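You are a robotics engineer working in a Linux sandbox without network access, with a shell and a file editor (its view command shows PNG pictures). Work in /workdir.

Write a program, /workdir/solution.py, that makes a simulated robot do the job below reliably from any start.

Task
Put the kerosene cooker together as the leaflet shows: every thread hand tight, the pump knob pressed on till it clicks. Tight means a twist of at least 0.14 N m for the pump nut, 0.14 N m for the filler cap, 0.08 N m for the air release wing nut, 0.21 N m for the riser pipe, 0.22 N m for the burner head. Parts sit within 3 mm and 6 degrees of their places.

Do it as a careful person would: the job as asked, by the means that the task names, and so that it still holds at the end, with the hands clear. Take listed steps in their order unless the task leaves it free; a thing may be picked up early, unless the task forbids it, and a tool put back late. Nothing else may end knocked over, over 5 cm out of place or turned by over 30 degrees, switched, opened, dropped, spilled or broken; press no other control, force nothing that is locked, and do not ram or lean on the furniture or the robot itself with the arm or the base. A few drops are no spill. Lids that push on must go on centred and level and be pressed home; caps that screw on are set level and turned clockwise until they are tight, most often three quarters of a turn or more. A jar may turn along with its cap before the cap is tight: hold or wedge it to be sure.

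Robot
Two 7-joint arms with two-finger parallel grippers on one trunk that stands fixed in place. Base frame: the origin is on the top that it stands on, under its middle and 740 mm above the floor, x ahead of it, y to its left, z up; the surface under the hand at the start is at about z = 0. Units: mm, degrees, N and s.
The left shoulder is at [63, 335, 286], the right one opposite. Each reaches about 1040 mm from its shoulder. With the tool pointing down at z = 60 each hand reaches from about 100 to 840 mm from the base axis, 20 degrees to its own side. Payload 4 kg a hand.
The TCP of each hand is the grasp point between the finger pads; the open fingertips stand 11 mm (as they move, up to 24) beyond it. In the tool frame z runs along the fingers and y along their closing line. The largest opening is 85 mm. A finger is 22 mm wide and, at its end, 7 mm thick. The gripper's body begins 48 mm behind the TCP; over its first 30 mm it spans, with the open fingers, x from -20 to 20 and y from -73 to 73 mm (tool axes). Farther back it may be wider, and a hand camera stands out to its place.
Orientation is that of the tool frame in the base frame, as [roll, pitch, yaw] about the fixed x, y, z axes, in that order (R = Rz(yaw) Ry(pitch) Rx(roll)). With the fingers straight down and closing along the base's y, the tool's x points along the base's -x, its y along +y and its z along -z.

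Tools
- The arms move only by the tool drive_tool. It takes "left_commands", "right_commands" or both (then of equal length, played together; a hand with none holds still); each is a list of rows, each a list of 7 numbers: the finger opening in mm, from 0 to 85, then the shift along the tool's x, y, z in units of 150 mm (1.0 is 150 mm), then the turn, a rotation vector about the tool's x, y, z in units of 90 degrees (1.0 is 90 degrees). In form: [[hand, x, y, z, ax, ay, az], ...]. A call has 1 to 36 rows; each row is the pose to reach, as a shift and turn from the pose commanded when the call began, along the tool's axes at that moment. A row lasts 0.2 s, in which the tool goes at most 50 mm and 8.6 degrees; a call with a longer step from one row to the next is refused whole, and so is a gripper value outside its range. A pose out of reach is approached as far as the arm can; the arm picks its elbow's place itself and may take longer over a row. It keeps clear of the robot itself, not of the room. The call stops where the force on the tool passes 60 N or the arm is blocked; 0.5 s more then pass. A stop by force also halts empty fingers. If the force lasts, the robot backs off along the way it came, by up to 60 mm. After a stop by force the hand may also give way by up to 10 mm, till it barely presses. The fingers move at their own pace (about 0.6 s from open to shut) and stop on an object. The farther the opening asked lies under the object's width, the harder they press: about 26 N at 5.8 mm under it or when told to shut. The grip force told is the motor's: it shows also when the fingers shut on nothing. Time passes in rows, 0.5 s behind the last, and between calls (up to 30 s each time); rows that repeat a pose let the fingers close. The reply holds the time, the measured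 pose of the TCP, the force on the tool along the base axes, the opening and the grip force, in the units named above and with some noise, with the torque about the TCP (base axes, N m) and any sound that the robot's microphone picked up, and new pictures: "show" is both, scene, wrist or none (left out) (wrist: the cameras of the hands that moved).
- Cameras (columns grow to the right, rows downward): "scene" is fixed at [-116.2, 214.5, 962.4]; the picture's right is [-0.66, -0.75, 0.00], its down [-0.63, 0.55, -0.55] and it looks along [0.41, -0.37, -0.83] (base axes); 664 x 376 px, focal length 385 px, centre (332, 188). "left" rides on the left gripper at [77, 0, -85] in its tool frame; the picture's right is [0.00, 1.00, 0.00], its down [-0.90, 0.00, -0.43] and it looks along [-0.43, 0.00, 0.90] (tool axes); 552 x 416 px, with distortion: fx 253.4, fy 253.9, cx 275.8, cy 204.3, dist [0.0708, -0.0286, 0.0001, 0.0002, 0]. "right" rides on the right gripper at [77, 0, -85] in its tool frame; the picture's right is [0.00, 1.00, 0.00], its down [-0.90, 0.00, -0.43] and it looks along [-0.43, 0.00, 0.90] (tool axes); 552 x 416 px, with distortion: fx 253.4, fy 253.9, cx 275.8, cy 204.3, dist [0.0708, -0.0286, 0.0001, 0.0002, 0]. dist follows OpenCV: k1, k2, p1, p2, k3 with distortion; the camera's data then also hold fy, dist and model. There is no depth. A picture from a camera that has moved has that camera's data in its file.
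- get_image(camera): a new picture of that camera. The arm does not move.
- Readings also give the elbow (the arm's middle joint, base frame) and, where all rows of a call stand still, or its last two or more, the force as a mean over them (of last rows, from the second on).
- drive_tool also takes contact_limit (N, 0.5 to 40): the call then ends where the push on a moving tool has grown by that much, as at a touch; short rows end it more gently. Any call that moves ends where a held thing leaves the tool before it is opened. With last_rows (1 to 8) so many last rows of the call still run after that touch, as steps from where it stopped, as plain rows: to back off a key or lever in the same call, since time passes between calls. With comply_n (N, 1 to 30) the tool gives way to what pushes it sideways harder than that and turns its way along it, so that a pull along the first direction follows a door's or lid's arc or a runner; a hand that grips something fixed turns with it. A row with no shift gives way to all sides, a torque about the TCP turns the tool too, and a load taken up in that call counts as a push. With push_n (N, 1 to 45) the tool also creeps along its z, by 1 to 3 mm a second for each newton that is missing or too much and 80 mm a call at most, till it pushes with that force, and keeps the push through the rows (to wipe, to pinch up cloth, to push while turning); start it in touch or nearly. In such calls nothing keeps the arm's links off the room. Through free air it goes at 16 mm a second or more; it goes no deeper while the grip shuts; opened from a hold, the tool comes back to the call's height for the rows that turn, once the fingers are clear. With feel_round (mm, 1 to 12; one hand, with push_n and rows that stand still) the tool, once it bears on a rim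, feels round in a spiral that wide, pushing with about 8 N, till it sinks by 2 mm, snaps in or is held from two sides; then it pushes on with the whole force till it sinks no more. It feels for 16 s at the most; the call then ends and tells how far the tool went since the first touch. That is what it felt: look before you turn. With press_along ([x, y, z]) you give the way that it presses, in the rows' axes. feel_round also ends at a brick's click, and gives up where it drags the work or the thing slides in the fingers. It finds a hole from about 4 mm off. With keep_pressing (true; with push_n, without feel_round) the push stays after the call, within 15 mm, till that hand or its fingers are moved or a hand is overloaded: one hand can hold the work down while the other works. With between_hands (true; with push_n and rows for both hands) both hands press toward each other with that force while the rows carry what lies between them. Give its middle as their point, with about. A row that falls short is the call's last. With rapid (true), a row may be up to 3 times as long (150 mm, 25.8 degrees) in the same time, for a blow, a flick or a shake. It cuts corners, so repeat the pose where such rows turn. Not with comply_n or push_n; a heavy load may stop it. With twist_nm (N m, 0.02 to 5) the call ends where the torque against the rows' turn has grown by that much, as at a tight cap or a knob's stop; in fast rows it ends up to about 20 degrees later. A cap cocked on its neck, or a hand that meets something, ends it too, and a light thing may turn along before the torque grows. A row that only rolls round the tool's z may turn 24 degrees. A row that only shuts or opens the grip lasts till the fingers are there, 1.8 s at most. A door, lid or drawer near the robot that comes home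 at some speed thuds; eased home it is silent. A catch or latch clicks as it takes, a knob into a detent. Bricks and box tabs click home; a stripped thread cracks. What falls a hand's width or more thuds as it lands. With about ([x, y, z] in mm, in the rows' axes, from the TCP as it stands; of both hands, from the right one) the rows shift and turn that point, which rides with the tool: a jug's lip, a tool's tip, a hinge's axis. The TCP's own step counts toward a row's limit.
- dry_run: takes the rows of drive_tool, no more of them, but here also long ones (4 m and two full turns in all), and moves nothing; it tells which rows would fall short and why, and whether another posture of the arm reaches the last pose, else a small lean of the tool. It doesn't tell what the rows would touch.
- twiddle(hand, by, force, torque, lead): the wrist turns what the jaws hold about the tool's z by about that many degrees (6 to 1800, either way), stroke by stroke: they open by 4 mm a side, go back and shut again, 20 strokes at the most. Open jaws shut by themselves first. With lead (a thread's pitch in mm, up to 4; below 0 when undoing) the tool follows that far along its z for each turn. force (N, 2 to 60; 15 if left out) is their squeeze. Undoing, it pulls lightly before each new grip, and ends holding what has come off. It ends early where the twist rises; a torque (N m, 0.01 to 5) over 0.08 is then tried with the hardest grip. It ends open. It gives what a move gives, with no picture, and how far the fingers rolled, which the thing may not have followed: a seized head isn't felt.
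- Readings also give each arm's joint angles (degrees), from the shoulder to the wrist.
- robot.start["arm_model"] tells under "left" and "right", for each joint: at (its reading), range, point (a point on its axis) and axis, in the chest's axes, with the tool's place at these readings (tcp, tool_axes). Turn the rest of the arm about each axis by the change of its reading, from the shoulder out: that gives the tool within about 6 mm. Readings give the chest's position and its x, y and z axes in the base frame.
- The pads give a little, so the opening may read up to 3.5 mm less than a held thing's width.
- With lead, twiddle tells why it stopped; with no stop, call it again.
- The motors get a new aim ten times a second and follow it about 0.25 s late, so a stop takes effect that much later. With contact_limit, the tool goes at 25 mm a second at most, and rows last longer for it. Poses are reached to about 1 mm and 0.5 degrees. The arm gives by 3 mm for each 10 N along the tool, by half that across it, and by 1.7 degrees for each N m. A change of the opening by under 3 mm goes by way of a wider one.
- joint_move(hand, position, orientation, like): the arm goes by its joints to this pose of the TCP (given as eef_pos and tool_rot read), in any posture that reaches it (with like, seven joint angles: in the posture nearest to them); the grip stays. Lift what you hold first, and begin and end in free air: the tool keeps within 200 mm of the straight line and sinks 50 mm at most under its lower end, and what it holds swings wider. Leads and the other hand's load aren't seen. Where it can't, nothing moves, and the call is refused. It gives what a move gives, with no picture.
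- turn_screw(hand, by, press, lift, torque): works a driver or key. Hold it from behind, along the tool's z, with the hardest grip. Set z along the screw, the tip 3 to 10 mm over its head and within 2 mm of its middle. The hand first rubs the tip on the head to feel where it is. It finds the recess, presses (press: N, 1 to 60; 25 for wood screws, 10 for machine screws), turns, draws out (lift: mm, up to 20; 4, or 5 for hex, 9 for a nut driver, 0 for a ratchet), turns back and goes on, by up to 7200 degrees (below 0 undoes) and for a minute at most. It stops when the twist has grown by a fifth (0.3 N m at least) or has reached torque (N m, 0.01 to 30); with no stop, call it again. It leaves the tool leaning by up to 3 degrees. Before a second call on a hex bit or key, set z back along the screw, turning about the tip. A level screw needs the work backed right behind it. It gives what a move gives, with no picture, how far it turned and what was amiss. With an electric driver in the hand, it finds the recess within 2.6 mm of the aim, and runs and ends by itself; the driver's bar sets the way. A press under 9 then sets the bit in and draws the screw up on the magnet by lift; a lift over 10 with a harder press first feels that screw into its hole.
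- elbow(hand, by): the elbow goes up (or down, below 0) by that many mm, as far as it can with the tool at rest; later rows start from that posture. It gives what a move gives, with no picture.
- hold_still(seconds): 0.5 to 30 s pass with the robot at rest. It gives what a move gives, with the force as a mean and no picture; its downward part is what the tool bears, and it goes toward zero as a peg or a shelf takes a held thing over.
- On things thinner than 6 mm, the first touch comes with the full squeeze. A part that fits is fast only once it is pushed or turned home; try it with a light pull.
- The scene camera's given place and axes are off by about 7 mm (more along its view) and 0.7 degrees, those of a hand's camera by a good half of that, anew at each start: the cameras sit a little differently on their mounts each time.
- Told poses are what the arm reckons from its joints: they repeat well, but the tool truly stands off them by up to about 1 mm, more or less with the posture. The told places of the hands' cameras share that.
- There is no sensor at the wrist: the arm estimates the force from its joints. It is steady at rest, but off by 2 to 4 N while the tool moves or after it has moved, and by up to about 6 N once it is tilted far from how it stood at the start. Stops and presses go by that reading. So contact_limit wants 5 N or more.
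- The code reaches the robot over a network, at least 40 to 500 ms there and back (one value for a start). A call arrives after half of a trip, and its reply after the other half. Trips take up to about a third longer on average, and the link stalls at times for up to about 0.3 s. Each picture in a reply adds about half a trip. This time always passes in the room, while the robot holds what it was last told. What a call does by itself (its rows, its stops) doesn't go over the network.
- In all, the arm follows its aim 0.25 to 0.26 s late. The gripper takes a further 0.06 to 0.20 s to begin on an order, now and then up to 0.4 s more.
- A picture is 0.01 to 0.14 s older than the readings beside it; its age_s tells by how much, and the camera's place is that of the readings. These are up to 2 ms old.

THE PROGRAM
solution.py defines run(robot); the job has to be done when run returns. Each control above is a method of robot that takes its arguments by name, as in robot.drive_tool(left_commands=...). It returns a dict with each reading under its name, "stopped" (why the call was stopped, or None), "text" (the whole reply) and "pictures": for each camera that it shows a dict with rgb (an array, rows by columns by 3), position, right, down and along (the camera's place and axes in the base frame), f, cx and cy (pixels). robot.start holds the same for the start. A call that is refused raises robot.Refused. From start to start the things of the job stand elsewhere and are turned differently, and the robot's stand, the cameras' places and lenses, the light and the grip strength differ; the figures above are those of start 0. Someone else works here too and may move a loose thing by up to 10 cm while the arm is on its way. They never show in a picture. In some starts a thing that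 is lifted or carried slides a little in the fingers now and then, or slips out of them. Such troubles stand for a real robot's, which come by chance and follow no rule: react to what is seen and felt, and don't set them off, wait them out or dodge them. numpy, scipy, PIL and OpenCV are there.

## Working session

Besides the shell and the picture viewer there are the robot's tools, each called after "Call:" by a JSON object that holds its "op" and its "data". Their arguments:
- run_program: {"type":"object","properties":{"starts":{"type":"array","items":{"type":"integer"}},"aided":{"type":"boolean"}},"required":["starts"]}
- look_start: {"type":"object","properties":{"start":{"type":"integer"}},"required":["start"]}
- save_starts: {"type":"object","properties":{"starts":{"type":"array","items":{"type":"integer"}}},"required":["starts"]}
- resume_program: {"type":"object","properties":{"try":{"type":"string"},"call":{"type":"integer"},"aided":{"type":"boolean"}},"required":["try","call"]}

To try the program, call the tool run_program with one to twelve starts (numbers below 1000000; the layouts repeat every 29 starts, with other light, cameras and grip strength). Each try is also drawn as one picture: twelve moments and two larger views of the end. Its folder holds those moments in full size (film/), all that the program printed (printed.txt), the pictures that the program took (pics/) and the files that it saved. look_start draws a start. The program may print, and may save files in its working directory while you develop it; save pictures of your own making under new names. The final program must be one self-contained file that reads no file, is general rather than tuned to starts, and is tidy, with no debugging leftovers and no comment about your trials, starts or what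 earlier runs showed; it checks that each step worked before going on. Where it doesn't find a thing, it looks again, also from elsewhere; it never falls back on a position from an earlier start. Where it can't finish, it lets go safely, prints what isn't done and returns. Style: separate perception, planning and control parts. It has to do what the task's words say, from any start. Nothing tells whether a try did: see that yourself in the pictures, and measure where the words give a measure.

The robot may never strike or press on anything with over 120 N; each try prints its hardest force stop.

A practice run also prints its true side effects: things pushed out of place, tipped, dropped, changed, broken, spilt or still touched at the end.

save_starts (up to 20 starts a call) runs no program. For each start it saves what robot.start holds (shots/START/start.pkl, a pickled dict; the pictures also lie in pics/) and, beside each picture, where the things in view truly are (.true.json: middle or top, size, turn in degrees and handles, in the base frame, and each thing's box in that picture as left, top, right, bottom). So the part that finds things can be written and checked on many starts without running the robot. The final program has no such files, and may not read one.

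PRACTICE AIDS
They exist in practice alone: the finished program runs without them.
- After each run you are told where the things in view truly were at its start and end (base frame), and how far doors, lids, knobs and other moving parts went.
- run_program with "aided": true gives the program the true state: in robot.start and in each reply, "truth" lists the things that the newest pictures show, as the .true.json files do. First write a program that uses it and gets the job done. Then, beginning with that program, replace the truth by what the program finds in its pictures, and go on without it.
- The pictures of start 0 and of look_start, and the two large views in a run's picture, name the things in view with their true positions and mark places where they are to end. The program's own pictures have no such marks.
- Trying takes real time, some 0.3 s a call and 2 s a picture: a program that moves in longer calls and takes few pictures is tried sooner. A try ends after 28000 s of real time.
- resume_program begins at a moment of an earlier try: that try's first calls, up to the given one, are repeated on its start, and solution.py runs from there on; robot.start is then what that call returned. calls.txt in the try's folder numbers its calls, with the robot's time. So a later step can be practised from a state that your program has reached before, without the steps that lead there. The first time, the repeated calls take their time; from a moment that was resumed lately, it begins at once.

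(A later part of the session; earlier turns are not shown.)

Call:
{"op": "run_program", "data": {"starts": [42,44,48,49,51,53,56,32,36,34,35,40]}}

```text
start 42: the program ran to its end; ended at 1706 s after 672 calls; force stops 0; side effects: none; picture: runs/022_start42/film.png
truly, at the start (base frame, mm): cooker tank middle [243.0, -154.0, 57.0], turned 48.0 degrees; pump plunger middle [202.0, 40.0, 46.0], turned -80.0 degrees; fibre washer middle [219.0, -337.0, 18.0], turned -90.0 degrees; priming dish middle [431.0, -428.0, 15.0], turned 87.0 degrees; inner burner cap middle [534.0, -588.0, 11.0], turned 106.0 degrees; outer burner cap middle [456.0, -110.0, 15.0], turned -174.0 degrees; cooker leg middle [165.0, 245.0, 106.0], turned -80.0 degrees; cooker leg middle [174.0, 193.0, 106.0], turned -80.0 degrees; cooker leg middle [183.0, 142.0, 106.0], turned -80.0 degrees; cooker leg middle [193.0, 91.0, 106.0], turned -80.0 degrees; pan support middle [422.0, 149.0, 11.0], turned -70.0 degrees; pump nut middle [305.0, -625.0, 8.0], turned 117.0 degrees; pump knob middle [304.0, -337.0, 21.0], turned 131.0 degrees; filler cap middle [450.0, -224.0, 9.0], turned -130.0 degrees; riser pipe middle [262.0, -612.0, 12.0], turned -34.0 degrees; burner head middle [517.0, -303.0, 26.0], turned -148.0 degrees
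truly, at the end (base frame, mm): cooker tank middle [243.0, -152.0, 57.0], turned 48.0 degrees; pump plunger middle [279.0, -111.0, 118.0], turned -106.0 degrees; priming dish middle [243.0, -151.0, 145.0], turned 146.0 degrees; outer burner cap middle [243.0, -152.0, 196.0], turned -155.0 degrees; cooker leg middle [340.0, -146.0, 130.0], turned -121.0 degrees; cooker leg middle [248.0, -249.0, 130.0], turned -132.0 degrees; cooker leg middle [238.0, -55.0, 130.0], turned -92.0 degrees; cooker leg middle [146.0, -157.0, 130.0], turned -88.0 degrees; pan support middle [243.0, -152.0, 227.0], turned -42.0 degrees; pump nut middle [279.0, -111.0, 112.0], turned -23.0 degrees; pump knob middle [279.0, -111.0, 162.0], turned 149.0 degrees; filler cap middle [207.0, -192.0, 95.0], turned -22.0 degrees; air release wing nut middle [285.0, -189.0, 100.0], turned 178.0 degrees; riser pipe middle [243.0, -152.0, 120.0], turned -78.0 degrees; burner head middle [243.0, -152.0, 168.0], turned -36.0 degrees; chutney cup middle [419.0, 503.0, 16.0], turned -90.0 degrees
fibre washer: done
pump plunger: done
air release wing nut: there is no way to take it
air release wing nut: done
filler cap: done
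pump nut: done
pump knob: done
riser pipe: the left arm refused a move (it found no way there; nothing moved)
riser pipe: done
priming dish: done
burner head: done
inner burner cap: done
outer burner cap: done
cooker leg: done
cooker leg: done
cooker leg: done
cooker leg: done
pan support: done

start 44: the program ran to its end; ended at 1339 s after 533 calls; force stops 0; side effects: none; picture: runs/022_start44/film.png
truly, at the start (base frame, mm): cooker tank middle [399.0, -119.0, 57.0], turned -105.0 degrees; pump plunger middle [154.0, -62.0, 46.0], turned -91.0 degrees; fibre washer middle [173.0, -364.0, 18.0], turned -85.0 degrees; inner burner cap middle [306.0, -551.0, 19.0], turned -9.0 degrees; cooker leg middle [157.0, 146.0, 106.0], turned -91.0 degrees; cooker leg middle [156.0, 94.0, 106.0], turned -91.0 degrees; cooker leg middle [155.0, 42.0, 106.0], turned -91.0 degrees; cooker leg middle [155.0, -10.0, 106.0], turned -91.0 degrees; pan support middle [342.0, 143.0, 11.0], turned 23.0 degrees; pump nut middle [243.0, -556.0, 16.0], turned 176.0 degrees; pump knob middle [514.0, -499.0, 13.0], turned -133.0 degrees; filler cap middle [425.0, -351.0, 17.0], turned -88.0 degrees; air release wing nut middle [234.0, -51.0, 14.0], turned -124.0 degrees; riser pipe middle [417.0, -472.0, 40.0], turned 90.0 degrees; burner head middle [519.0, -306.0, 26.0], turned -32.0 degrees; cooker leaflet middle [704.0, -227.0, 133.0], turned -87.0 degrees
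truly, at the end (base frame, mm): cooker tank middle [398.0, -121.0, 57.0], turned -105.0 degrees; pump plunger middle [384.0, -173.0, 118.0], turned -106.0 degrees; fibre washer middle [398.0, -121.0, 87.0], turned -149.0 degrees; priming dish middle [398.0, -120.0, 145.0], turned 94.0 degrees; outer burner cap middle [398.0, -120.0, 196.0], turned 56.0 degrees; cooker leg middle [447.0, -204.0, 130.0], turned -152.0 degrees; cooker leg middle [349.0, -37.0, 130.0], turned -121.0 degrees; cooker leg middle [482.0, -72.0, 130.0], turned -135.0 degrees; cooker leg middle [314.0, -170.0, 130.0], turned -135.0 degrees; pan support middle [398.0, -120.0, 227.0], turned -15.0 degrees; pump nut middle [384.0, -173.0, 112.0], turned 7.0 degrees; pump knob middle [384.0, -173.0, 162.0], turned -88.0 degrees; filler cap middle [412.0, -68.0, 95.0], turned 69.0 degrees; air release wing nut middle [344.0, -106.0, 100.0], turned 36.0 degrees; riser pipe middle [398.0, -121.0, 120.0], turned -153.0 degrees; burner head middle [398.0, -121.0, 168.0], turned 12.0 degrees
fibre washer: done
pump plunger: done
air release wing nut: done
filler cap: done
pump nut: done
pump knob: done
riser pipe: done
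priming dish: done
burner head: done
inner burner cap: done
outer burner cap: done
cooker leg: done
cooker leg: done
cooker leg: done
cooker leg: done
pan support: done

start 48: the program ran to its end; ended at 1386 s after 575 calls; force stops 0; side effects: none; picture: runs/022_start48/film.png
truly, at the start (base frame, mm): cooker tank middle [419.0, -35.0, 57.0], turned 36.0 degrees; fibre washer middle [219.0, -237.0, 18.0], turned -90.0 degrees; priming dish middle [452.0, -197.0, 15.0], turned 89.0 degrees; inner burner cap middle [548.0, -223.0, 11.0], turned -39.0 degrees; outer burner cap middle [373.0, -522.0, 15.0], turned 64.0 degrees; cooker leg middle [192.0, 254.0, 106.0], turned -94.0 degrees; cooker leg middle [188.0, 202.0, 106.0], turned -94.0 degrees; cooker leg middle [184.0, 151.0, 106.0], turned -94.0 degrees; cooker leg middle [180.0, 99.0, 106.0], turned -94.0 degrees; pan support middle [437.0, 229.0, 11.0], turned -93.0 degrees; pump nut middle [217.0, -97.0, 8.0], turned -79.0 degrees; filler cap middle [359.0, -248.0, 17.0], turned 25.0 degrees; air release wing nut middle [144.0, -500.0, 14.0], turned -21.0 degrees; riser pipe middle [214.0, -306.0, 40.0], turned -149.0 degrees; burner head middle [285.0, -394.0, 34.0], turned 49.0 degrees; parts board middle [330.0, -325.0, 8.0], turned -90.0 degrees
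truly, at the end (base frame, mm): cooker tank middle [423.0, -41.0, 57.0], turned 28.0 degrees; priming dish middle [424.0, -42.0, 145.0], turned 143.0 degrees; inner burner cap middle [423.0, -42.0, 192.0], turned 20.0 degrees; outer burner cap middle [423.0, -41.0, 196.0], turned 137.0 degrees; cooker leg middle [330.0, -12.0, 130.0], turned -142.0 degrees; cooker leg middle [395.0, -134.0, 130.0], turned -141.0 degrees; cooker leg middle [516.0, -70.0, 130.0], turned -142.0 degrees; pan support middle [423.0, -42.0, 227.0], turned -62.0 degrees; pump nut middle [471.0, -16.0, 112.0], turned 19.0 degrees; pump knob middle [470.0, -16.0, 162.0], turned 135.0 degrees; filler cap middle [375.0, -66.0, 95.0], turned 169.0 degrees; air release wing nut middle [449.0, -91.0, 100.0], turned 117.0 degrees; riser pipe middle [423.0, -41.0, 120.0], turned -16.0 degrees; burner head middle [423.0, -41.0, 168.0], turned 158.0 degrees; chutney cup middle [419.0, 603.0, 16.0], turned -90.0 degrees; cup lid middle [419.0, 516.0, 10.0], turned -90.0 degrees
fibre washer: done
pump plunger: done
air release wing nut: done
filler cap: done
pump nut: done
pump knob: done
riser pipe: done
priming dish: done
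burner head: done
inner burner cap: done
outer burner cap: done
cooker leg: done
cooker leg: done
cooker leg: done
cooker leg: done
pan support: done

start 49: the program ran to its end; ended at 1401 s after 583 calls; force stops 0; side effects: none; picture: runs/022_start49/film.png
truly, at the start (base frame, mm): cooker tank middle [398.0, 37.0, 57.0], turned 16.0 degrees; priming dish middle [379.0, -308.0, 15.0], turned -29.0 degrees; inner burner cap middle [82.0, -75.0, 11.0], turned -95.0 degrees; outer burner cap middle [290.0, -424.0, 15.0], turned -101.0 degrees; cooker leg middle [199.0, 404.0, 106.0], turned -80.0 degrees; cooker leg middle [208.0, 353.0, 106.0], turned -80.0 degrees; cooker leg middle [218.0, 301.0, 106.0], turned -80.0 degrees; cooker leg middle [227.0, 250.0, 106.0], turned -80.0 degrees; pan support middle [428.0, 315.0, 11.0], turned 103.0 degrees; pump nut middle [441.0, -186.0, 16.0], turned -28.0 degrees; pump knob middle [377.0, -426.0, 13.0], turned -27.0 degrees; filler cap middle [478.0, -112.0, 17.0], turned -4.0 degrees; air release wing nut middle [221.0, -19.0, 14.0], turned -18.0 degrees; riser pipe middle [213.0, -412.0, 32.0], turned -160.0 degrees; burner head middle [467.0, -260.0, 34.0], turned -84.0 degrees; parts board middle [330.0, -225.0, 8.0], turned -90.0 degrees
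truly, at the end (base frame, mm): cooker tank middle [398.0, 38.0, 57.0], turned 16.0 degrees; pump plunger middle [450.0, 52.0, 118.0], turned -80.0 degrees; priming dish middle [398.0, 38.0, 145.0], turned 18.0 degrees; outer burner cap middle [398.0, 38.0, 196.0], turned -40.0 degrees; cooker leg middle [446.0, 123.0, 130.0], turned 176.0 degrees; cooker leg middle [313.0, 86.0, 130.0], turned 175.0 degrees; cooker leg middle [483.0, -9.0, 130.0], turned -124.0 degrees; cooker leg middle [350.0, -46.0, 130.0], turned -94.0 degrees; pan support middle [399.0, 39.0, 227.0], turned 16.0 degrees; pump nut middle [450.0, 53.0, 112.0], turned 117.0 degrees; pump knob middle [450.0, 52.0, 162.0], turned -73.0 degrees; filler cap middle [346.0, 24.0, 95.0], turned 108.0 degrees; air release wing nut middle [413.0, -16.0, 100.0], turned 46.0 degrees; riser pipe middle [398.0, 38.0, 120.0], turned -29.0 degrees; burner head middle [398.0, 38.0, 168.0], turned 79.0 degrees; parts board middle [330.0, -225.0, 8.0], turned -90.0 degrees
fibre washer: done
pump plunger: done
air release wing nut: done
filler cap: done
pump nut: done
pump knob: it isn't where it was seen
pump knob: done
riser pipe: done
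priming dish: done
burner head: done
inner burner cap: done
outer burner cap: done
cooker leg: done
cooker leg: done
cooker leg: done
cooker leg: done
pan support: done

start 51: the program ran to its end; ended at 1529 s after 542 calls; force stops 0; side effects: none; picture: runs/022_start51/film.png
truly, at the start (base frame, mm): cooker tank middle [363.0, -228.0, 57.0], turned -174.0 degrees; pump plunger middle [140.0, -158.0, 46.0], turned -111.0 degrees; fibre washer middle [219.0, -437.0, 18.0], turned -90.0 degrees; priming dish middle [187.0, -254.0, 7.0], turned 145.0 degrees; outer burner cap middle [504.0, -287.0, 15.0], turned 112.0 degrees; cooker leg middle [214.0, 36.0, 106.0], turned -111.0 degrees; cooker leg middle [196.0, -12.0, 106.0], turned -111.0 degrees; cooker leg middle [177.0, -61.0, 106.0], turned -111.0 degrees; cooker leg middle [158.0, -109.0, 106.0], turned -111.0 degrees; pan support middle [408.0, 27.0, 11.0], turned -176.0 degrees; pump nut middle [205.0, -333.0, 8.0], turned -4.0 degrees; pump knob middle [314.0, -569.0, 21.0], turned 63.0 degrees; filler cap middle [474.0, -428.0, 17.0], turned -47.0 degrees; air release wing nut middle [87.0, -561.0, 14.0], turned 128.0 degrees; riser pipe middle [559.0, -450.0, 32.0], turned 26.0 degrees; burner head middle [632.0, -622.0, 26.0], turned 3.0 degrees
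truly, at the end (base frame, mm): cooker tank middle [362.0, -225.0, 57.0], turned -175.0 degrees; pump plunger middle [308.0, -231.0, 118.0], turned -116.0 degrees; priming dish middle [363.0, -226.0, 145.0], turned -169.0 degrees; outer burner cap middle [362.0, -226.0, 196.0], turned 162.0 degrees; cooker leg middle [437.0, -288.0, 130.0], turned 179.0 degrees; cooker leg middle [288.0, -163.0, 130.0], turned -135.0 degrees; cooker leg middle [300.0, -300.0, 130.0], turned -166.0 degrees; cooker leg middle [424.0, -151.0, 130.0], turned -151.0 degrees; pan support middle [363.0, -225.0, 227.0], turned -175.0 degrees; pump nut middle [309.0, -230.0, 112.0], turned 128.0 degrees; pump knob middle [308.0, -231.0, 162.0], turned 127.0 degrees; filler cap middle [416.0, -220.0, 95.0], turned 104.0 degrees; air release wing nut middle [357.0, -170.0, 100.0], turned -58.0 degrees; riser pipe middle [362.0, -225.0, 120.0], turned 73.0 degrees; burner head middle [362.0, -225.0, 168.0], turned 173.0 degrees; chutney cup middle [332.0, 403.0, 16.0], turned -90.0 degrees
fibre washer: done
pump plunger: done
air release wing nut: done
filler cap: done
pump nut: done
pump knob: done
riser pipe: done
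priming dish: done
burner head: done
inner burner cap: done
outer burner cap: done
cooker leg: done
cooker leg: done
cooker leg: done
cooker leg: done
pan support: done

start 53: the program ran to its end; ended at 632 s after 212 calls; force stops 0; side effects: none; picture: runs/022_start53/film.png
truly, at the start (base frame, mm): cooker tank middle [338.0, 153.0, 57.0], turned 172.0 degrees; pump plunger middle [219.0, 326.0, 46.0], turned -74.0 degrees; fibre washer middle [219.0, -37.0, 18.0], turned -90.0 degrees; priming dish middle [257.0, -138.0, 15.0], turned -177.0 degrees; inner burner cap middle [508.0, 48.0, 11.0], turned 76.0 degrees; outer burner cap middle [70.0, -104.0, 15.0], turned -130.0 degrees; cooker leg middle [163.0, 526.0, 106.0], turned -74.0 degrees; cooker leg middle [177.0, 476.0, 106.0], turned -74.0 degrees; cooker leg middle [191.0, 426.0, 106.0], turned -74.0 degrees; cooker leg middle [205.0, 376.0, 106.0], turned -74.0 degrees; pan support middle [448.0, 421.0, 11.0], turned -82.0 degrees; pump nut middle [313.0, -337.0, 8.0], turned 140.0 degrees; pump knob middle [205.0, -334.0, 13.0], turned -13.0 degrees; filler cap middle [200.0, 83.0, 9.0], turned 151.0 degrees; air release wing nut middle [452.0, -228.0, 22.0], turned -124.0 degrees; riser pipe middle [373.0, -192.0, 40.0], turned 116.0 degrees
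truly, at the end (base frame, mm): cooker tank middle [338.0, 154.0, 57.0], turned 172.0 degrees; fibre washer middle [337.0, 154.0, 88.0], turned -128.0 degrees; priming dish middle [257.0, -138.0, 15.0], turned -177.0 degrees; inner burner cap middle [508.0, 48.0, 11.0], turned 76.0 degrees; outer burner cap middle [70.0, -104.0, 15.0], turned -130.0 degrees; cooker leg middle [163.0, 526.0, 106.0], turned -74.0 degrees; cooker leg middle [177.0, 476.0, 106.0], turned -74.0 degrees; cooker leg middle [191.0, 426.0, 106.0], turned -74.0 degrees; pan support middle [448.0, 421.0, 11.0], turned -82.0 degrees; pump nut middle [313.0, -337.0, 8.0], turned 140.0 degrees; pump knob middle [205.0, -334.0, 13.0], turned -13.0 degrees; filler cap middle [391.0, 147.0, 95.0], turned -47.0 degrees; riser pipe middle [373.0, -192.0, 40.0], turned 116.0 degrees; burner head middle [510.0, -100.0, 20.0], turned 102.0 degrees; parts board middle [330.0, -125.0, 8.0], turned -90.0 degrees; cup lid middle [245.0, 629.0, 10.0], turned -90.0 degrees
fibre washer: done
pump plunger: it isn't where it was seen
pump plunger: done
air release wing nut: done
filler cap: done
pump nut: the left arm has no free way
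pump nut: the left arm has no free way
pump nut: the left arm has no free way
pump nut: the left arm has no free way
pump nut: the left arm has no free way
pump nut: the left arm has no free way
pump nut: the left arm has no free way
pump nut: the left arm has no free way
pump nut: the left arm has no free way
pump nut: the left arm has no free way
Stopped: the pump nut could not be mounted. Not done: pump nut, pump knob, riser pipe, priming dish, burner head, inner burner cap, outer burner cap, cooker leg, cooker leg, cooker leg, cooker leg, pan support.

start 56: the program ran to its end; ended at 1349 s after 480 calls; force stops 0; side effects: none; picture: runs/022_start56/film.png
truly, at the start (base frame, mm): cooker tank middle [375.0, -93.0, 57.0], turned -96.0 degrees; fibre washer middle [196.0, -326.0, 18.0], turned -90.0 degrees; priming dish middle [185.0, -533.0, 15.0], turned 17.0 degrees; inner burner cap middle [478.0, -529.0, 14.0], turned 86.0 degrees; outer burner cap middle [168.0, -157.0, 15.0], turned 154.0 degrees; cooker leg middle [185.0, 205.0, 106.0], turned -97.0 degrees; cooker leg middle [179.0, 153.0, 106.0], turned -97.0 degrees; cooker leg middle [173.0, 102.0, 106.0], turned -97.0 degrees; cooker leg middle [167.0, 50.0, 106.0], turned -97.0 degrees; pan support middle [412.0, 150.0, 11.0], turned -100.0 degrees; pump nut middle [512.0, -518.0, 8.0], turned 0.0 degrees; pump knob middle [363.0, -598.0, 13.0], turned 145.0 degrees; filler cap middle [247.0, -345.0, 17.0], turned 125.0 degrees; air release wing nut middle [549.0, -268.0, 14.0], turned -127.0 degrees; riser pipe middle [375.0, -495.0, 40.0], turned -66.0 degrees; burner head middle [364.0, -413.0, 34.0], turned -125.0 degrees
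truly, at the end (base frame, mm): cooker tank middle [373.0, -94.0, 57.0], turned -97.0 degrees; priming dish middle [373.0, -95.0, 145.0], turned 57.0 degrees; inner burner cap middle [476.0, -529.0, 13.0], turned 85.0 degrees; outer burner cap middle [168.0, -157.0, 15.0], turned 154.0 degrees; cooker leg middle [185.0, 205.0, 106.0], turned -97.0 degrees; cooker leg middle [179.0, 153.0, 106.0], turned -97.0 degrees; cooker leg middle [173.0, 102.0, 106.0], turned -97.0 degrees; cooker leg middle [167.0, 50.0, 106.0], turned -97.0 degrees; pan support middle [412.0, 150.0, 11.0], turned -100.0 degrees; pump nut middle [367.0, -148.0, 112.0], turned 180.0 degrees; pump knob middle [367.0, -148.0, 162.0], turned -146.0 degrees; air release wing nut middle [318.0, -88.0, 100.0], turned 44.0 degrees; riser pipe middle [373.0, -94.0, 120.0], turned 77.0 degrees; burner head middle [373.0, -94.0, 168.0], turned -5.0 degrees; cooker leaflet middle [699.0, -270.0, 133.0], turned -85.0 degrees; pickle cup middle [245.0, 590.0, 16.0], turned -90.0 degrees
fibre washer: done
pump plunger: done
air release wing nut: it slipped out of the fingers
air release wing nut: done
filler cap: done
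pump nut: done
pump knob: done
riser pipe: done
priming dish: it isn't where it was seen
priming dish: done
burner head: done
Stopped: the inner burner cap is nowhere to be seen. Not done: inner burner cap, outer burner cap, cooker leg, cooker leg, cooker leg, cooker leg, pan support.

start 32: the program ran to its end; ended at 1237 s after 316 calls; force stops 0; side effects: none; picture: runs/022_start32/film.png
truly, at the start (base frame, mm): cooker tank middle [151.0, -162.0, 57.0], turned -11.0 degrees; pump plunger middle [155.0, -2.0, 46.0], turned -80.0 degrees; fibre washer middle [219.0, -337.0, 18.0], turned -90.0 degrees; priming dish middle [235.0, -394.0, 15.0], turned -4.0 degrees; inner burner cap middle [277.0, -581.0, 13.0], turned 1.0 degrees; outer burner cap middle [390.0, -509.0, 23.0], turned 119.0 degrees; cooker leg middle [120.0, 203.0, 106.0], turned -80.0 degrees; cooker leg middle [129.0, 152.0, 106.0], turned -80.0 degrees; cooker leg middle [137.0, 101.0, 106.0], turned -80.0 degrees; cooker leg middle [146.0, 49.0, 106.0], turned -80.0 degrees; pan support middle [417.0, -20.0, 11.0], turned 169.0 degrees; pump nut middle [433.0, -610.0, 8.0], turned 153.0 degrees; pump knob middle [320.0, -240.0, 13.0], turned -47.0 degrees; filler cap middle [476.0, -212.0, 9.0], turned -23.0 degrees; air release wing nut middle [265.0, -622.0, 14.0], turned 99.0 degrees; riser pipe middle [319.0, -476.0, 40.0], turned 172.0 degrees
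truly, at the end (base frame, mm): cooker tank middle [145.0, -225.0, 61.0], turned -21.0 degrees; pump plunger middle [194.0, -243.0, 124.0], turned -129.0 degrees; fibre washer middle [144.0, -225.0, 92.0], turned 178.0 degrees; priming dish middle [235.0, -394.0, 15.0], turned -4.0 degrees; inner burner cap middle [277.0, -581.0, 13.0], turned 1.0 degrees; outer burner cap middle [390.0, -509.0, 23.0], turned 119.0 degrees; cooker leg middle [120.0, 203.0, 106.0], turned -80.0 degrees; cooker leg middle [129.0, 152.0, 106.0], turned -80.0 degrees; cooker leg middle [137.0, 101.0, 106.0], turned -80.0 degrees; cooker leg middle [146.0, 49.0, 106.0], turned -80.0 degrees; pan support middle [417.0, -20.0, 11.0], turned 169.0 degrees; pump nut middle [433.0, -610.0, 8.0], turned 153.0 degrees; pump knob middle [320.0, -240.0, 13.0], turned -47.0 degrees; filler cap middle [476.0, -212.0, 9.0], turned -23.0 degrees; air release wing nut middle [124.0, -276.0, 106.0], turned -63.0 degrees; riser pipe middle [319.0, -476.0, 40.0], turned 172.0 degrees
fibre washer: done
pump plunger: done
air release wing nut: it slipped out of the fingers
air release wing nut: it slipped out of the fingers
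air release wing nut: the cooker can't be made out
air release wing nut: the cooker can't be made out
air release wing nut: it isn't where it was seen
Stopped: the air release wing nut is nowhere to be seen. Not done: air release wing nut, filler cap, pump nut, pump knob, riser pipe, priming dish, burner head, inner burner cap, outer burner cap, cooker leg, cooker leg, cooker leg, cooker leg, pan support.

start 36: the program ran to its end; ended at 1773 s after 615 calls; force stops 0; side effects: none; picture: runs/022_start36/film.png
truly, at the start (base frame, mm): cooker tank middle [380.0, -275.0, 57.0], turned 85.0 degrees; pump plunger middle [98.0, -123.0, 46.0], turned -93.0 degrees; fibre washer middle [169.0, -487.0, 18.0], turned -90.0 degrees; priming dish middle [-15.0, -627.0, 7.0], turned 176.0 degrees; inner burner cap middle [106.0, -575.0, 13.0], turned -98.0 degrees; outer burner cap middle [46.0, -454.0, 15.0], turned -142.0 degrees; cooker leg middle [110.0, 84.0, 106.0], turned -93.0 degrees; cooker leg middle [107.0, 33.0, 106.0], turned -93.0 degrees; cooker leg middle [104.0, -19.0, 106.0], turned -93.0 degrees; cooker leg middle [101.0, -71.0, 106.0], turned -93.0 degrees; pan support middle [397.0, -1.0, 11.0], turned 95.0 degrees; pump nut middle [397.0, -420.0, 8.0], turned 5.0 degrees; pump knob middle [309.0, -669.0, 21.0], turned 144.0 degrees; filler cap middle [358.0, -648.0, 17.0], turned -178.0 degrees; air release wing nut middle [316.0, -502.0, 22.0], turned 66.0 degrees; riser pipe middle [258.0, -780.0, 32.0], turned 129.0 degrees
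truly, at the end (base frame, mm): cooker tank middle [379.0, -274.0, 57.0], turned 85.0 degrees; pump plunger middle [383.0, -220.0, 118.0], turned -34.0 degrees; fibre washer middle [378.0, -274.0, 87.0], turned -36.0 degrees; priming dish middle [379.0, -273.0, 145.0], turned -124.0 degrees; outer burner cap middle [379.0, -274.0, 196.0], turned 18.0 degrees; cooker leg middle [316.0, -200.0, 130.0], turned -162.0 degrees; cooker leg middle [304.0, -336.0, 130.0], turned -173.0 degrees; cooker leg middle [104.0, -19.0, 106.0], turned -93.0 degrees; cooker leg middle [460.0, -158.0, 8.0], turned 22.0 degrees; pan support middle [397.0, -1.0, 11.0], turned 95.0 degrees; pump nut middle [383.0, -220.0, 112.0], turned -129.0 degrees; pump knob middle [383.0, -220.0, 162.0], turned -120.0 degrees; filler cap middle [374.0, -327.0, 95.0], turned -32.0 degrees; air release wing nut middle [434.0, -278.0, 100.0], turned -95.0 degrees; riser pipe middle [379.0, -274.0, 120.0], turned -67.0 degrees; burner head middle [379.0, -274.0, 168.0], turned 66.0 degrees
fibre washer: done
pump plunger: it slipped out of the fingers
pump plunger: done
air release wing nut: done
filler cap: done
pump nut: done
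pump knob: done
riser pipe: done
priming dish: it isn't where it was seen
priming dish: done
burner head: done
inner burner cap: done
outer burner cap: done
cooker leg: done
cooker leg: done
cooker leg: it slipped out of the fingers
cooker leg: there is no way to take it
cooker leg: there is no way to take it
cooker leg: there is no way to take it
cooker leg: there is no way to take it
cooker leg: there is no way to take it
cooker leg: there is no way to take it
cooker leg: there is no way to take it
cooker leg: there is no way to take it
cooker leg: there is no way to take it
Stopped: the cooker leg could not be mounted. Not done: cooker leg, cooker leg, pan support.

start 34: the program ran to its end; ended at 619 s after 193 calls; force stops 0; side effects: none; picture: runs/022_start34/film.png
truly, at the start (base frame, mm): cooker tank middle [362.0, -261.0, 57.0], turned 2.0 degrees; fibre washer middle [219.0, -437.0, 18.0], turned -90.0 degrees; priming dish middle [207.0, -316.0, 7.0], turned 50.0 degrees; inner burner cap middle [509.0, -638.0, 11.0], turned -28.0 degrees; outer burner cap middle [215.0, -509.0, 23.0], turned -155.0 degrees; cooker leg middle [197.0, 59.0, 106.0], turned -94.0 degrees; cooker leg middle [193.0, 7.0, 106.0], turned -94.0 degrees; cooker leg middle [189.0, -45.0, 106.0], turned -94.0 degrees; cooker leg middle [185.0, -97.0, 106.0], turned -94.0 degrees; pan support middle [412.0, -31.0, 11.0], turned 76.0 degrees; pump nut middle [56.0, -417.0, 8.0], turned 136.0 degrees; pump knob middle [444.0, -445.0, 21.0], turned -100.0 degrees; filler cap middle [353.0, -461.0, 17.0], turned 10.0 degrees; air release wing nut middle [579.0, -569.0, 14.0], turned -46.0 degrees; riser pipe middle [83.0, -681.0, 32.0], turned 131.0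 degrees; burner head middle [507.0, -323.0, 26.0], turned 145.0 degrees
truly, at the end (base frame, mm): cooker tank middle [362.0, -261.0, 57.0], turned 2.0 degrees; pump plunger middle [182.0, -149.0, 46.0], turned -94.0 degrees; fibre washer middle [219.0, -437.0, 18.0], turned -90.0 degrees; priming dish middle [207.0, -316.0, 7.0], turned 50.0 degrees; inner burner cap middle [509.0, -638.0, 11.0], turned -28.0 degrees; outer burner cap middle [215.0, -509.0, 23.0], turned -155.0 degrees; cooker leg middle [363.0, -92.0, 25.0], turned -101.0 degrees; cooker leg middle [193.0, 7.0, 106.0], turned -94.0 degrees; cooker leg middle [292.0, -195.0, 130.0], turned -93.0 degrees; cooker leg middle [294.0, -86.0, 6.0], turned -7.0 degrees; pan support middle [412.0, -31.0, 11.0], turned 76.0 degrees; pump nut middle [56.0, -417.0, 8.0], turned 136.0 degrees; pump knob middle [444.0, -445.0, 21.0], turned -100.0 degrees; filler cap middle [353.0, -461.0, 17.0], turned 10.0 degrees; air release wing nut middle [579.0, -569.0, 14.0], turned -46.0 degrees; riser pipe middle [83.0, -681.0, 32.0], turned 131.0 degrees
cooker leg: it slipped out of the fingers
cooker leg: there is no way to take it
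cooker leg: there is no way to take it
cooker leg: there is no way to take it
cooker leg: there is no way to take it
cooker leg: there is no way to take it
cooker leg: there is no way to take it
cooker leg: there is no way to take it
cooker leg: there is no way to take it
cooker leg: there is no way to take it
cooker leg: it slipped out of the fingers
cooker leg: there is no way to take it
cooker leg: there is no way to take it
watchdog

start 35: the program ran to its end; ended at 841 s after 298 calls; force stops 0; side effects: none; picture: runs/022_start35/film.png
truly, at the start (base frame, mm): cooker tank middle [278.0, -135.0, 57.0], turned 158.0 degrees; fibre washer middle [219.0, -337.0, 18.0], turned -90.0 degrees; priming dish middle [450.0, -178.0, 7.0], turned -26.0 degrees; inner burner cap middle [518.0, -222.0, 11.0], turned 86.0 degrees; outer burner cap middle [543.0, -308.0, 15.0], turned -174.0 degrees; cooker leg middle [180.0, 230.0, 106.0], turned -93.0 degrees; cooker leg middle [177.0, 178.0, 106.0], turned -93.0 degrees; cooker leg middle [173.0, 126.0, 106.0], turned -93.0 degrees; cooker leg middle [170.0, 74.0, 106.0], turned -93.0 degrees; pan support middle [435.0, 141.0, 11.0], turned -171.0 degrees; pump nut middle [238.0, -630.0, 8.0], turned -102.0 degrees; pump knob middle [403.0, -612.0, 13.0], turned 58.0 degrees; filler cap middle [125.0, -413.0, 9.0], turned 179.0 degrees; riser pipe middle [382.0, -539.0, 40.0], turned 100.0 degrees; burner head middle [121.0, -484.0, 26.0], turned 41.0 degrees; parts board middle [330.0, -425.0, 8.0], turned -90.0 degrees
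truly, at the end (base frame, mm): cooker tank middle [278.0, -134.0, 57.0], turned 158.0 degrees; pump plunger middle [228.0, -114.0, 118.0], turned -67.0 degrees; fibre washer middle [278.0, -134.0, 88.0], turned -30.0 degrees; priming dish middle [450.0, -178.0, 7.0], turned -26.0 degrees; inner burner cap middle [518.0, -222.0, 11.0], turned 86.0 degrees; outer burner cap middle [543.0, -308.0, 15.0], turned -174.0 degrees; cooker leg middle [180.0, 230.0, 106.0], turned -93.0 degrees; cooker leg middle [177.0, 178.0, 106.0], turned -93.0 degrees; cooker leg middle [173.0, 126.0, 106.0], turned -93.0 degrees; cooker leg middle [170.0, 74.0, 106.0], turned -93.0 degrees; pan support middle [435.0, 141.0, 11.0], turned -171.0 degrees; pump nut middle [238.0, -630.0, 8.0], turned -102.0 degrees; pump knob middle [403.0, -612.0, 13.0], turned 58.0 degrees; filler cap middle [328.0, -155.0, 95.0], turned 72.0 degrees; air release wing nut middle [299.0, -82.0, 100.0], turned -42.0 degrees; riser pipe middle [382.0, -539.0, 40.0], turned 100.0 degrees
fibre washer: it slipped out of the fingers
pump plunger: it slipped out of the fingers
filler cap: it isn't where it was seen

start 40: the program ran to its end; ended at 1096 s after 416 calls; force stops 0; side effects: none; picture: runs/022_start40/film.png
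truly, at the start (base frame, mm): cooker tank middle [369.0, -264.0, 57.0], turned -75.0 degrees; fibre washer middle [219.0, -437.0, 18.0], turned -90.0 degrees; priming dish middle [533.0, -450.0, 7.0], turned -71.0 degrees; inner burner cap middle [290.0, -730.0, 11.0], turned 14.0 degrees; outer burner cap middle [148.0, -284.0, 15.0], turned 42.0 degrees; cooker leg middle [104.0, 67.0, 106.0], turned -86.0 degrees; cooker leg middle [107.0, 15.0, 106.0], turned -86.0 degrees; cooker leg middle [111.0, -37.0, 106.0], turned -86.0 degrees; pan support middle [409.0, 36.0, 11.0], turned -118.0 degrees; pump nut middle [220.0, -250.0, 8.0], turned 158.0 degrees; pump knob middle [108.0, -633.0, 13.0], turned 53.0 degrees; filler cap middle [128.0, -407.0, 9.0], turned 135.0 degrees; air release wing nut middle [137.0, -503.0, 14.0], turned -151.0 degrees; riser pipe middle [216.0, -605.0, 40.0], turned -4.0 degrees; burner head middle [383.0, -551.0, 34.0], turned -58.0 degrees; cooker leaflet middle [692.0, -158.0, 133.0], turned -93.0 degrees
truly, at the end (base frame, mm): cooker tank middle [369.0, -265.0, 57.0], turned -75.0 degrees; pump plunger middle [383.0, -317.0, 118.0], turned -59.0 degrees; fibre washer middle [219.0, -437.0, 18.0], turned -90.0 degrees; priming dish middle [533.0, -450.0, 7.0], turned -71.0 degrees; inner burner cap middle [290.0, -730.0, 11.0], turned 14.0 degrees; outer burner cap middle [148.0, -287.0, 15.0], turned 43.0 degrees; cooker leg middle [418.0, -180.0, 130.0], turned -146.0 degrees; cooker leg middle [453.0, -313.0, 130.0], turned -161.0 degrees; cooker leg middle [321.0, -349.0, 130.0], turned -10.0 degrees; cooker leg middle [285.0, -216.0, 130.0], turned -131.0 degrees; pan support middle [369.0, -265.0, 227.0], turned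 16.0 degrees; pump nut middle [383.0, -317.0, 112.0], turned 172.0 degrees; pump knob middle [383.0, -317.0, 162.0], turned 129.0 degrees; filler cap middle [128.0, -407.0, 9.0], turned 135.0 degrees; air release wing nut middle [137.0, -503.0, 14.0], turned -151.0 degrees; riser pipe middle [216.0, -605.0, 40.0], turned -4.0 degrees
pump plunger: it slipped out of the fingers
cooker leg: it slipped out of the fingers
cooker leg: it doesn't go on
cooker leg: it isn't where it was seen
pan support: it isn't where it was seen
```

```bash
cd /workdir; grep -n -A75 "== air release" runs/022_start32/log.txt | cut -c1-230
```

```text
86: 346.8 #101 == air release wing nut cpu 65 mem 316 00:01:38
87- 346.8 #101   plan ('R', np.float64(5.8), 'lean 0', (array([270., 100.,   0.]), 0)) 1.1s
88- 351.2 #102   went left [272. 118. 335.] 1 tres 0.0 [ 47.  -1.   3. 103.   0.  79.   0.]
89- 356.3 #104   went right [ 264.9 -621.5  158.1] 2 tres 0.0 [-55.  18.   0. 116.   0.  46. -28.]
90- 358.9 #106   find_again v35  wing nut q0.59 n66 [ 264.5 -622.5   14. ] t0.0 moved [-0.4 -1.  -0. ]  0.2s
91- 358.9 #106   followed  wing nut q0.66 n66 [ 264.5 -622.5   14. ] t0.0 1
92- 361.7 #108   find_again v36  wing nut q0.62 n152 [ 264.5 -622.3   14. ] t0.0 moved [-0.   0.3 -0. ]  0.2s
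93- 361.7 #108   followed  wing nut q0.66 n152 [ 264.5 -622.3   14. ] t0.0 2
94- 364.9 #109   probe 10 False left 0.7 part  [0.5, -0.3, 1.5]
95- 367.8 #111   lifted 4.1 16.6 [-0.5 -0.  37.8]
96- 371.5 #112   went left [349.7 407.7 335. ] 1 tres 0.0 [ -6.  -1.   9. 103.   0.  79.   0.]
97- 381.6 #115   went right [270.2 100.4  82.8] 3 tres 0.0 [63. 38. -1. 98.  2. 44. -5.]
98- 382.6 #116   find_in_hand v37 q0.58 n14 d[-0.1 -0.   1.6] r[ 0. -0.  0.] at [270.5  99.5  57.7]  0.1s
99- 386.1 #118   probe 6 True left 7.6 part [269.5 100.2   1.5] [-0.5, -0.8, 1.8]
100- 389.2 #120   plan ('L', np.float64(10.4), 'lean 16', None) 1.2s
101- 393.3 #121   went right [ 272.  -117.8  335. ] 1 tres 0.0 [ 47.  -1.   2. 103.   0.  78.   1.]
102- 399.9 #122   went left [286.9 129.2 155.6] 1 tres 0.0 [ 22.  13.  -3. 127. -22.  43. 111.]
103- 402.1 #124   find_again v38  wing nut q0.53 n64 [269.  100.7  14. ] t0.0 moved [-1.   0.7 -0. ]  0.2s
104- 402.1 #124   followed  wing nut q1.00 n64 [269.  100.7  14. ] t0.0 1
105- 404.9 #126   find_again v39  wing nut q0.64 n150 [269.2 101.1  14. ] t0.0 moved [ 0.2  0.4 -0. ]  0.1s
106- 404.9 #126   followed  wing nut q1.00 n150 [269.2 101.1  14. ] t0.0 2
107- 408.1 #127   probe 10 False left 0.9 part  [-0.8, -2.3, 0.2]
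108- 411.0 #129   lifted 4.1 16.0 [-10.6  -0.   38.7]
109- 416.1 #130   went right [ 356.9 -626.9  335. ] 1 tres 0.0 [-43.  15.   3.  84.  -1.  81.   1.]
110- 429.0 #132   went left [ 139.2 -216.2  158.2] 2 tres 0.0 [ 88.  34.  -0.  91.  17.  45. -58.]
111- 430.0 #133   find_in_hand v40 q0.31 n3 d[ 0. -0.  0.] r[ 0. -0.  0.] at [ 139.6 -216.   132.2]  0.1s
112- 430.0 #133   find_cooker v40 q0.52 n393 d[-0.2 -0.4 -0. ] at [ 149.9 -161.9    0. ] -10.6  0.1s
113- 432.8 #135   find_in_hand v41 q0.18 n3 d[ 0. -0.  0.] r[-0.  0.  0.] at [ 139.6 -218.3  114.2]  0.1s
114- 432.8 #135   find_cooker v41 q0.53 n368 d[-0.  -0.5  0. ] at [ 149.9 -162.4    0.1] -10.4  0.1s
115- 435.5 #137   probe 6 True left 12.0 part [ 139.2 -216.7   92.5] [-2.0, -2.2, -2.9]
116- 442.9 #139   stroke 180/2160  twist -0.02 [ 139.7 -218.5  132.4] [-60.4 118. ]
117- 456.5 #142   stroke 360/2160  twist 0.00 [ 140.2 -217.2  132.4] [-59.8 117.8]
118- 470.3 #145   stroke 540/2160  twist -0.12 [ 140.9 -217.5  131.3] [-61.  117.6]
119- 484.6 #148   stroke 720/2160  twist 0.02 [ 140.3 -218.2  131.8] [-61.7 117.4]
120- 498.3 #151   stroke 900/2160  twist 0.10 [ 140.5 -217.4  130.2] [-62. 117.]
121- 512.1 #154   stroke 1080/2160  twist 0.14 [ 140.2 -217.4  130.2] [-62.5 117. ]
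122- 526.4 #157   stroke 1260/2160  twist 0.11 [ 140.7 -217.1  129.4] [-62.5 116.9]
123- 540.1 #160   stroke 1440/2160  twist 0.14 [ 140.5 -217.1  129.5] [-62.5 117.1]
124- 554.6 #163   stroke 1620/2160  twist -0.02 [ 140.1 -217.7  129.3] [-63.7 116.5]
125- 568.9 #166   stroke 1800/2160  twist 0.04 [ 140.9 -218.3  129.2] [-63.4 116.9]
126- 584.6 #169   stroke 1980/2160  twist 0.00 [ 141.  -217.3  127.6] [-63.3 116.4]
127- 598.5 #172   stroke 2160/2160  twist 0.20 [ 140.7 -217.5  127.7] [-63.1 116.6]
128- 608.4 #175   stroke 2180/2160 RESISTED twist 0.33 [ 140.  -216.6  128.5] [-11.2 -42.5]
129- 613.5 #178   stroke 2220/2160  twist 0.27 [ 140.2 -216.4  125.2] [-32.4   0.8]
130- 618.1 #180 STOPPED left stopped in row 11 (left hand): the held thing left the tool; the commanded pose is now the measured one [ 134.5 -219.4  129.7] [-1.5, -3.6, -0.6]
131- 619.5 #181 SETBACK it slipped out of the fingers [ 136.8 -218.4  127.8] call<drive<stroke<tighten<mount
132- 621.9 #183   find_cooker v42 q0.54 n363 d[ 2.9 10.9 -0.1] at [ 152.8 -151.5   -0. ] -14.5  0.3s
133- 621.9 #183   find_on_cooker v42  wing nut q0.46 n65 [ 138.7 -205.7  100. ] t0.1 d[-0.1  0.1 -0. ]  0.1s
134- 621.9 #183   plan ('R', np.float64(6.4), 'lean 25', (array([270., 100.,   0.]), 0)) 1.9s
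135- 634.4 #186   went left [465.6 221.4 335. ] 1 tres 0.0 [16. 15.  2. 83. -0. 82.  1.]
136- 639.2 #187   went right [ 185.1 -173.5  228.5] 1 tres 0.0 [ 44.  10.  -1. 117.  -4.  77.  -8.]
137- 641.6 #189   find_again v43  wing nut q0.37 n64 [ 139.7 -205.7   99.9] t0.1 moved [ 1.  -0.1 -0. ]  0.1s
138- 641.6 #189   followed  wing nut q0.46 n64 [ 139.7 -205.7   99.9] t0.1 1
139- 644.4 #191   find_again v44  wing nut q0.40 n143 [ 139.6 -205.9   99.9] t0.1 moved [-0.  -0.2 -0. ]  0.2s
140- 644.4 #191   find_again v44  wing nut q0.37 n79 [ 139.6 -206.    99.9] t0.1 moved [-0.1 -0.3 -0. ]  0.1s
141- 644.4 #191   followed  wing nut q0.46 n143 [ 139.6 -205.9   99.9] t0.1 2
142- 647.7 #192   probe 10 False left 0.9 part  [-1.3, -1.3, 0.5]
143- 651.6 #194 STOPPED right stopped in row 5 (right hand): the held thing left the tool; the commanded pose is now the measured one [ 145.4 -203.   218.9] [-1.3, -1.3, 2.2]
144- 652.9 #195 SETBACK it slipped out of the fingers [ 144.2 -202.8  119. ] call<drive<glide<lift<take
145- 655.7 #197   find_cooker v45 q0.21 n123 d[71.9 49.2  0. ] at [ 224.7 -102.3   -0. ] -29.2  13.2s
146- 655.7 #197 SETBACK the cooker can't be made out None sight_cooker<inspect_seat<locate
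147- 671.7 #199   find_cooker v46 q0.25 n80 d[83.5 70.4  0. ] at [236.3 -81.1   0. ] -14.5  11.4s
148- 671.7 #199   find_on_cooker v46  wing nut q0.04 n12 [ 222.3 -135.3  100. ] t0.0 d[-0.  0. -0.]  0.1s
149- 688.3 #200   went right [ 356.9 -626.9  335. ] 1 tres 0.0 [-44.  15.   1.  84.  -0.  81.   1.]
150- 695.4 #201   went left [ 138.8 -205.7  184. ] 1 tres 0.0 [  83.   37.    2.   77.   -1.   66. -119.]
151- 697.9 #203   find_cooker v47 q0.22 n111 d[ 72.6 -31.9  -0. ] at [ 308.9 -113.    -0. ] -4.6  7.4s
152- 697.9 #203 SETBACK the cooker can't be made out None sight_cooker<inspect_seat<locate
153- 697.9 #203 SEARCH air release wing nut [ 144.2 -202.8  119. ]
154- 706.7 #204   went left [ 144.2 -202.8  210. ] 1 tres 0.0 [  82.   35.    2.   75.   -1.   69. -118.]
155- 722.6 #207   went left [ 144.2 -202.8  210. ] 2 tres 0.0 [ 81.  36.   0.  75.  -0.  70. 120.]
156- 723.6 #208   small 2.5s 
157-       wing nut q0.34 n117 [ 103.1 -206.2   14. ] t0.0
158- 733.4 #209   went left [349.7 252.5 335. ] 1 tres 0.0 [ 24.  -2.   9. 103.   0.  78.   0.]
159- 742.8 #212   went right [145.6 -84.4 130. ] 3 tres 0.0 [ 66.  11.  -5. 134.   2.  35.  -2.]
160- 745.2 #214   find_again v50  wing nut q0.33 n67 [  94.7 -183.7   14. ] t0.0 moved [-8.4 22.5 -0. ]  0.2s
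161- 754.8 #216   went right [145.6 -84.4 130. ] 2 tres 0.0 [ 69.  11.  -2. 134.   0.  35. 120.]
```

```bash
cd /workdir; grep -B8 -A25 "== pump nut" runs/022_start53/log.txt | cut -c1-230; echo; grep -A60 "== inner" runs/022_start56/log.txt | cut -c1-200;  grep "inner\|urner cap" runs/022_start56/log.txt | head -12 | cut -c1-200
```

```text
 567.2 #192   stroke 230/1080  twist 0.24 [390.5 147.7 115.9] [ 53.3 -84.2]
 578.0 #195   stroke 460/1080  twist -0.18 [390.6 147.4 114.9] [ 61.8 -80.2]
 588.6 #198   stroke 690/1080  twist -0.05 [391.  147.4 113.9] [ 60.2 -81.2]
 599.6 #201   stroke 920/1080  twist -0.03 [391.3 146.8 113.2] [ 59.9 -81.3]
 611.8 #204   stroke 1077/1080 RESISTED twist -0.22 [391.6 146.8 112.4] [-25.4 -53.5]
 618.8 #207   stroke 1081/1080 RESISTED twist -0.16 [390.3 147.1 112.7] [-69.6  76.7]
 620.9 #209   find_cooker v51 q0.51 n558 d[ 0.7 -0.  -0. ] at [337.9 154.3  -0. ] 172.2  0.2s
 620.9 #209   find_on_cooker v51 iller cap q0.51 n158 [391.  147.1  94.7] t0.4 d[-0.3  0.1  0.2]  0.1s
 620.9 #209 == pump nut cpu 78 mem 326 00:10:00
 620.9 #209   plan ('L', np.float64(3.5), 'lean 0', None) 0.4s
 632.1 #212   went right [ 465.8 -221.4  335. ] 1 tres 0.0 [16. 15.  2. 84. -1. 81.  1.]
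 632.1 #212 SETBACK the left arm has no free way None travel<approach<take
 632.1 #212   plan ('L', np.float64(3.1), 'lean 0', None) 0.4s
 632.1 #212 SETBACK the left arm has no free way None travel<approach<take
 632.1 #212   plan ('L', np.float64(3.3), 'lean 0', None) 0.4s
 632.1 #212 SETBACK the left arm has no free way None travel<approach<take
 632.1 #212   plan ('L', np.float64(3.4), 'lean 0', None) 0.4s
 632.1 #212 SETBACK the left arm has no free way None travel<approach<take
 632.1 #212   plan ('L', np.float64(5.2), 'lean 0', None) 0.7s
 632.1 #212 SETBACK the left arm has no free way None travel<approach<take
 632.1 #212   plan ('L', np.float64(5.4), 'lean 0', None) 0.7s
 632.1 #212 SETBACK the left arm has no free way None travel<approach<take
 632.1 #212   plan ('L', np.float64(5.5), 'lean 0', None) 0.7s
 632.1 #212 SETBACK the left arm has no free way None travel<approach<take
 632.1 #212   plan ('L', np.float64(6.3), 'lean 0', None) 1.3s
 632.1 #212 SETBACK the left arm has no free way None travel<approach<take
 632.1 #212   plan ('L', np.float64(7.1), 'lean 0', None) 1.9s
 632.1 #212 SETBACK the left arm has no free way None travel<approach<take
 632.1 #212   plan ('L', np.float64(7.6), 'lean 0', None) 2.3s
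 632.1 #212 SETBACK the left arm has no free way None travel<approach<take
 632.1 #212 END cpu 89 00:10:21

1107.5 #423 == inner burner cap cpu 115 mem 463 00:20:44
1107.5 #423 SEARCH inner burner cap None
1117.1 #426   went right [ 359.9 -330.2  335. ] 1 tres 0.0 [-12.  -1. -11. 102.  -0.  79.   0.]
1125.5 #427   went left [159.1  57.3 315. ] 1 tres 0.0 [ 58.  -1. -11. 106.  -0.  75. 151.]
1130.1 #430   went right [ 356.9 -627.2  335. ] 1 tres 0.0 [-44.  15.   2.  84.  -1.  81.   1.]
1134.5 #431   went left [ 251.4 -196.4  315. ] 1 tres 0.0 [71. 36.  2. 55. -1. 90. 80.]
1138.8 #433   went left [341.3 259.6 315. ] 1 tres 0.0 [ 20.  -2.   6. 107.   0.  75.  80.]
1144.2 #435   went left [554.4  66.9 315. ] 1 tres 0.0 [ 26.  36.  -3.  54.   2.  90. 149.]
1161.1 #437   went left [ 251.4 -196.4  315. ] 1 tres 0.0 [  70.   36.    1.   55.   -0.   89. -149.]
1178.0 #439   went left [603.3 194.3 315. ] 1 tres 0.0 [ 14.  36.  -0.  55.   0.  89. 150.]
1183.5 #441   went left [  -5.5 -135.6  315. ] 1 tres 0.0 [95. 22. -5. 77.  2. 81. 78.]
1188.4 #443   went left [316.  193.7 315. ] 1 tres 0.0 [ 37.  -2.   9. 107.   0.  75.  80.]
1197.7 #445   went right [ 619.9 -330.2  315. ] 1 tres 0.0 [ -2.  36.  -3.  54.   2.  90. 149.]
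1201.9 #448   went right [ 515.9 -443.9  315. ] 1 tres 0.0 [-14.  22.  -0.  77.   0.  80. 150.]
1215.2 #450   went right [ 275.4 -524.2  315. ] 1 tres 0.0 [-31.  -2.  11. 107.   0.  75. -80.]
1228.7 #452   went right [ 341.3 -400.4  315. ] 1 tres 0.0 [-10.  -2.   4. 107.   0.  75. 150.]
1229.5 #453   small 9.8s 
      urner cap q0.26 n139 [502.6 350.4  13.5] t87.3
1242.3 #454   went left [502.6 350.4 130. ] 1 tres 0.0 [ -4.  30.  -1. 102.   1.  48. 119.]
1243.1 #455   find_again v96 urner cap q0.23 n72 [500.6 343.2  10.5] t0.0 moved [-1.9 -7.2 -3.1]  0.5s
1250.6 #456   went left [502.6 350.4 130. ] 1 tres 0.0 [ -2.  30.   1. 102.  -0.  48.   1.]
1251.4 #457   find_again v97 urner cap q0.23 n154 [501.5 341.8  14.2] t93.3 moved [-1.1 -8.6  0.7]  1.0s
1259.4 #458   went left [502.6 350.4 130. ] 1 tres 0.0 [  -1.   30.    3.  102.   -2.   48. -118.]
1260.2 #459   find_again v98 urner cap q0.17 n260 [497.3 343.3  12.3] t89.2 moved [-5.3 -7.1 -1.2]  1.5s
1260.2 #459   scrutiny urner cap q0.26 n139 [502.6 350.4  13.5] t87.3 -> None None 
1260.2 #459   small 10.4s
1276.2 #460   went right [  90.2 -618.6  315. ] 1 tres 0.0 [-78.  -2.   6. 107.   0.  75. 150.]
1286.1 #463   went left [168.6 735.5 335. ] 2 tres 0.0 [-72.  15.   5.  84.  -1.  81.   2.]
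1295.1 #465   went right [109.  137.2 315. ] 2 tres 0.0 [ 84.  22.  -0.  77.   0.  81. 150.]
1312.9 #468   went right [ 603.3 -465.7  315. ] 2 tres 0.0 [ -14.   36.    1.   55.   -1.   90. -149.]
1322.3 #470   went left [603.3 465.3 315. ] 1 tres 0.0 [-15.  36.  -3.  55.   2.  90. 149.]
1327.6 #472   went left [316.  465.9 315. ] 1 tres 0.0 [-25.  -2.   3. 107.   0.  75.  80.]
1333.1 #474   went left [222.1 570.2 315. ] 1 tres 0.0 [-51.  -2.   5. 107.   0.  75. 150.]
1337.4 #476   went left [619.9 329.8 315. ] 1 tres 0.0 [ -1.  36.  -2.  54.   1.  90. 150.]
1347.7 #479   went left [ 19.5 617.  315. ] 2 tres 0.0 [-86.  -2.  12. 107.   0.  75.   0.]
1348.5 #480   small 10.5s
1348.5 #480 END cpu 155 00:24:29
      urner cap q0.67 n240 [ 167.5 -157.8   14.7] t0.0 
      urner cap q0.30 n173 [ 477.8 -529.3   13.6] t87.3
 262.5 #73   find_again v25 urner cap q0.39 n80 [ 475.7 -527.    13.6] t91.7 moved [-2.1  2.3 -0. ]  0.5s
 270.8 #75   find_again v26 urner cap q0.26 n200 [ 478.9 -529.7   13.2] t89.5 moved [ 1.1 -0.4 -0.4]  1.3s
 279.9 #77   find_again v27 urner cap q0.29 n269 [ 478.4 -529.3   14.2] t84.1 moved [ 0.6 -0.1  0.6]  1.6s
 279.9 #77   scrutiny urner cap q0.30 n173 [ 477.8 -529.3   13.6] t87.3 -> None None 
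1107.5 #423 == inner burner cap cpu 115 mem 463 00:20:44
1107.5 #423 SEARCH inner burner cap None
      urner cap q0.26 n139 [502.6 350.4  13.5] t87.3
1243.1 #455   find_again v96 urner cap q0.23 n72 [500.6 343.2  10.5] t0.0 moved [-1.9 -7.2 -3.1]  0.5s
1251.4 #457   find_again v97 urner cap q0.23 n154 [501.5 341.8  14.2] t93.3 moved [-1.1 -8.6  0.7]  1.0s
1260.2 #459   find_again v98 urner cap q0.17 n260 [497.3 343.3  12.3] t89.2 moved [-5.3 -7.1 -1.2]  1.5s
```

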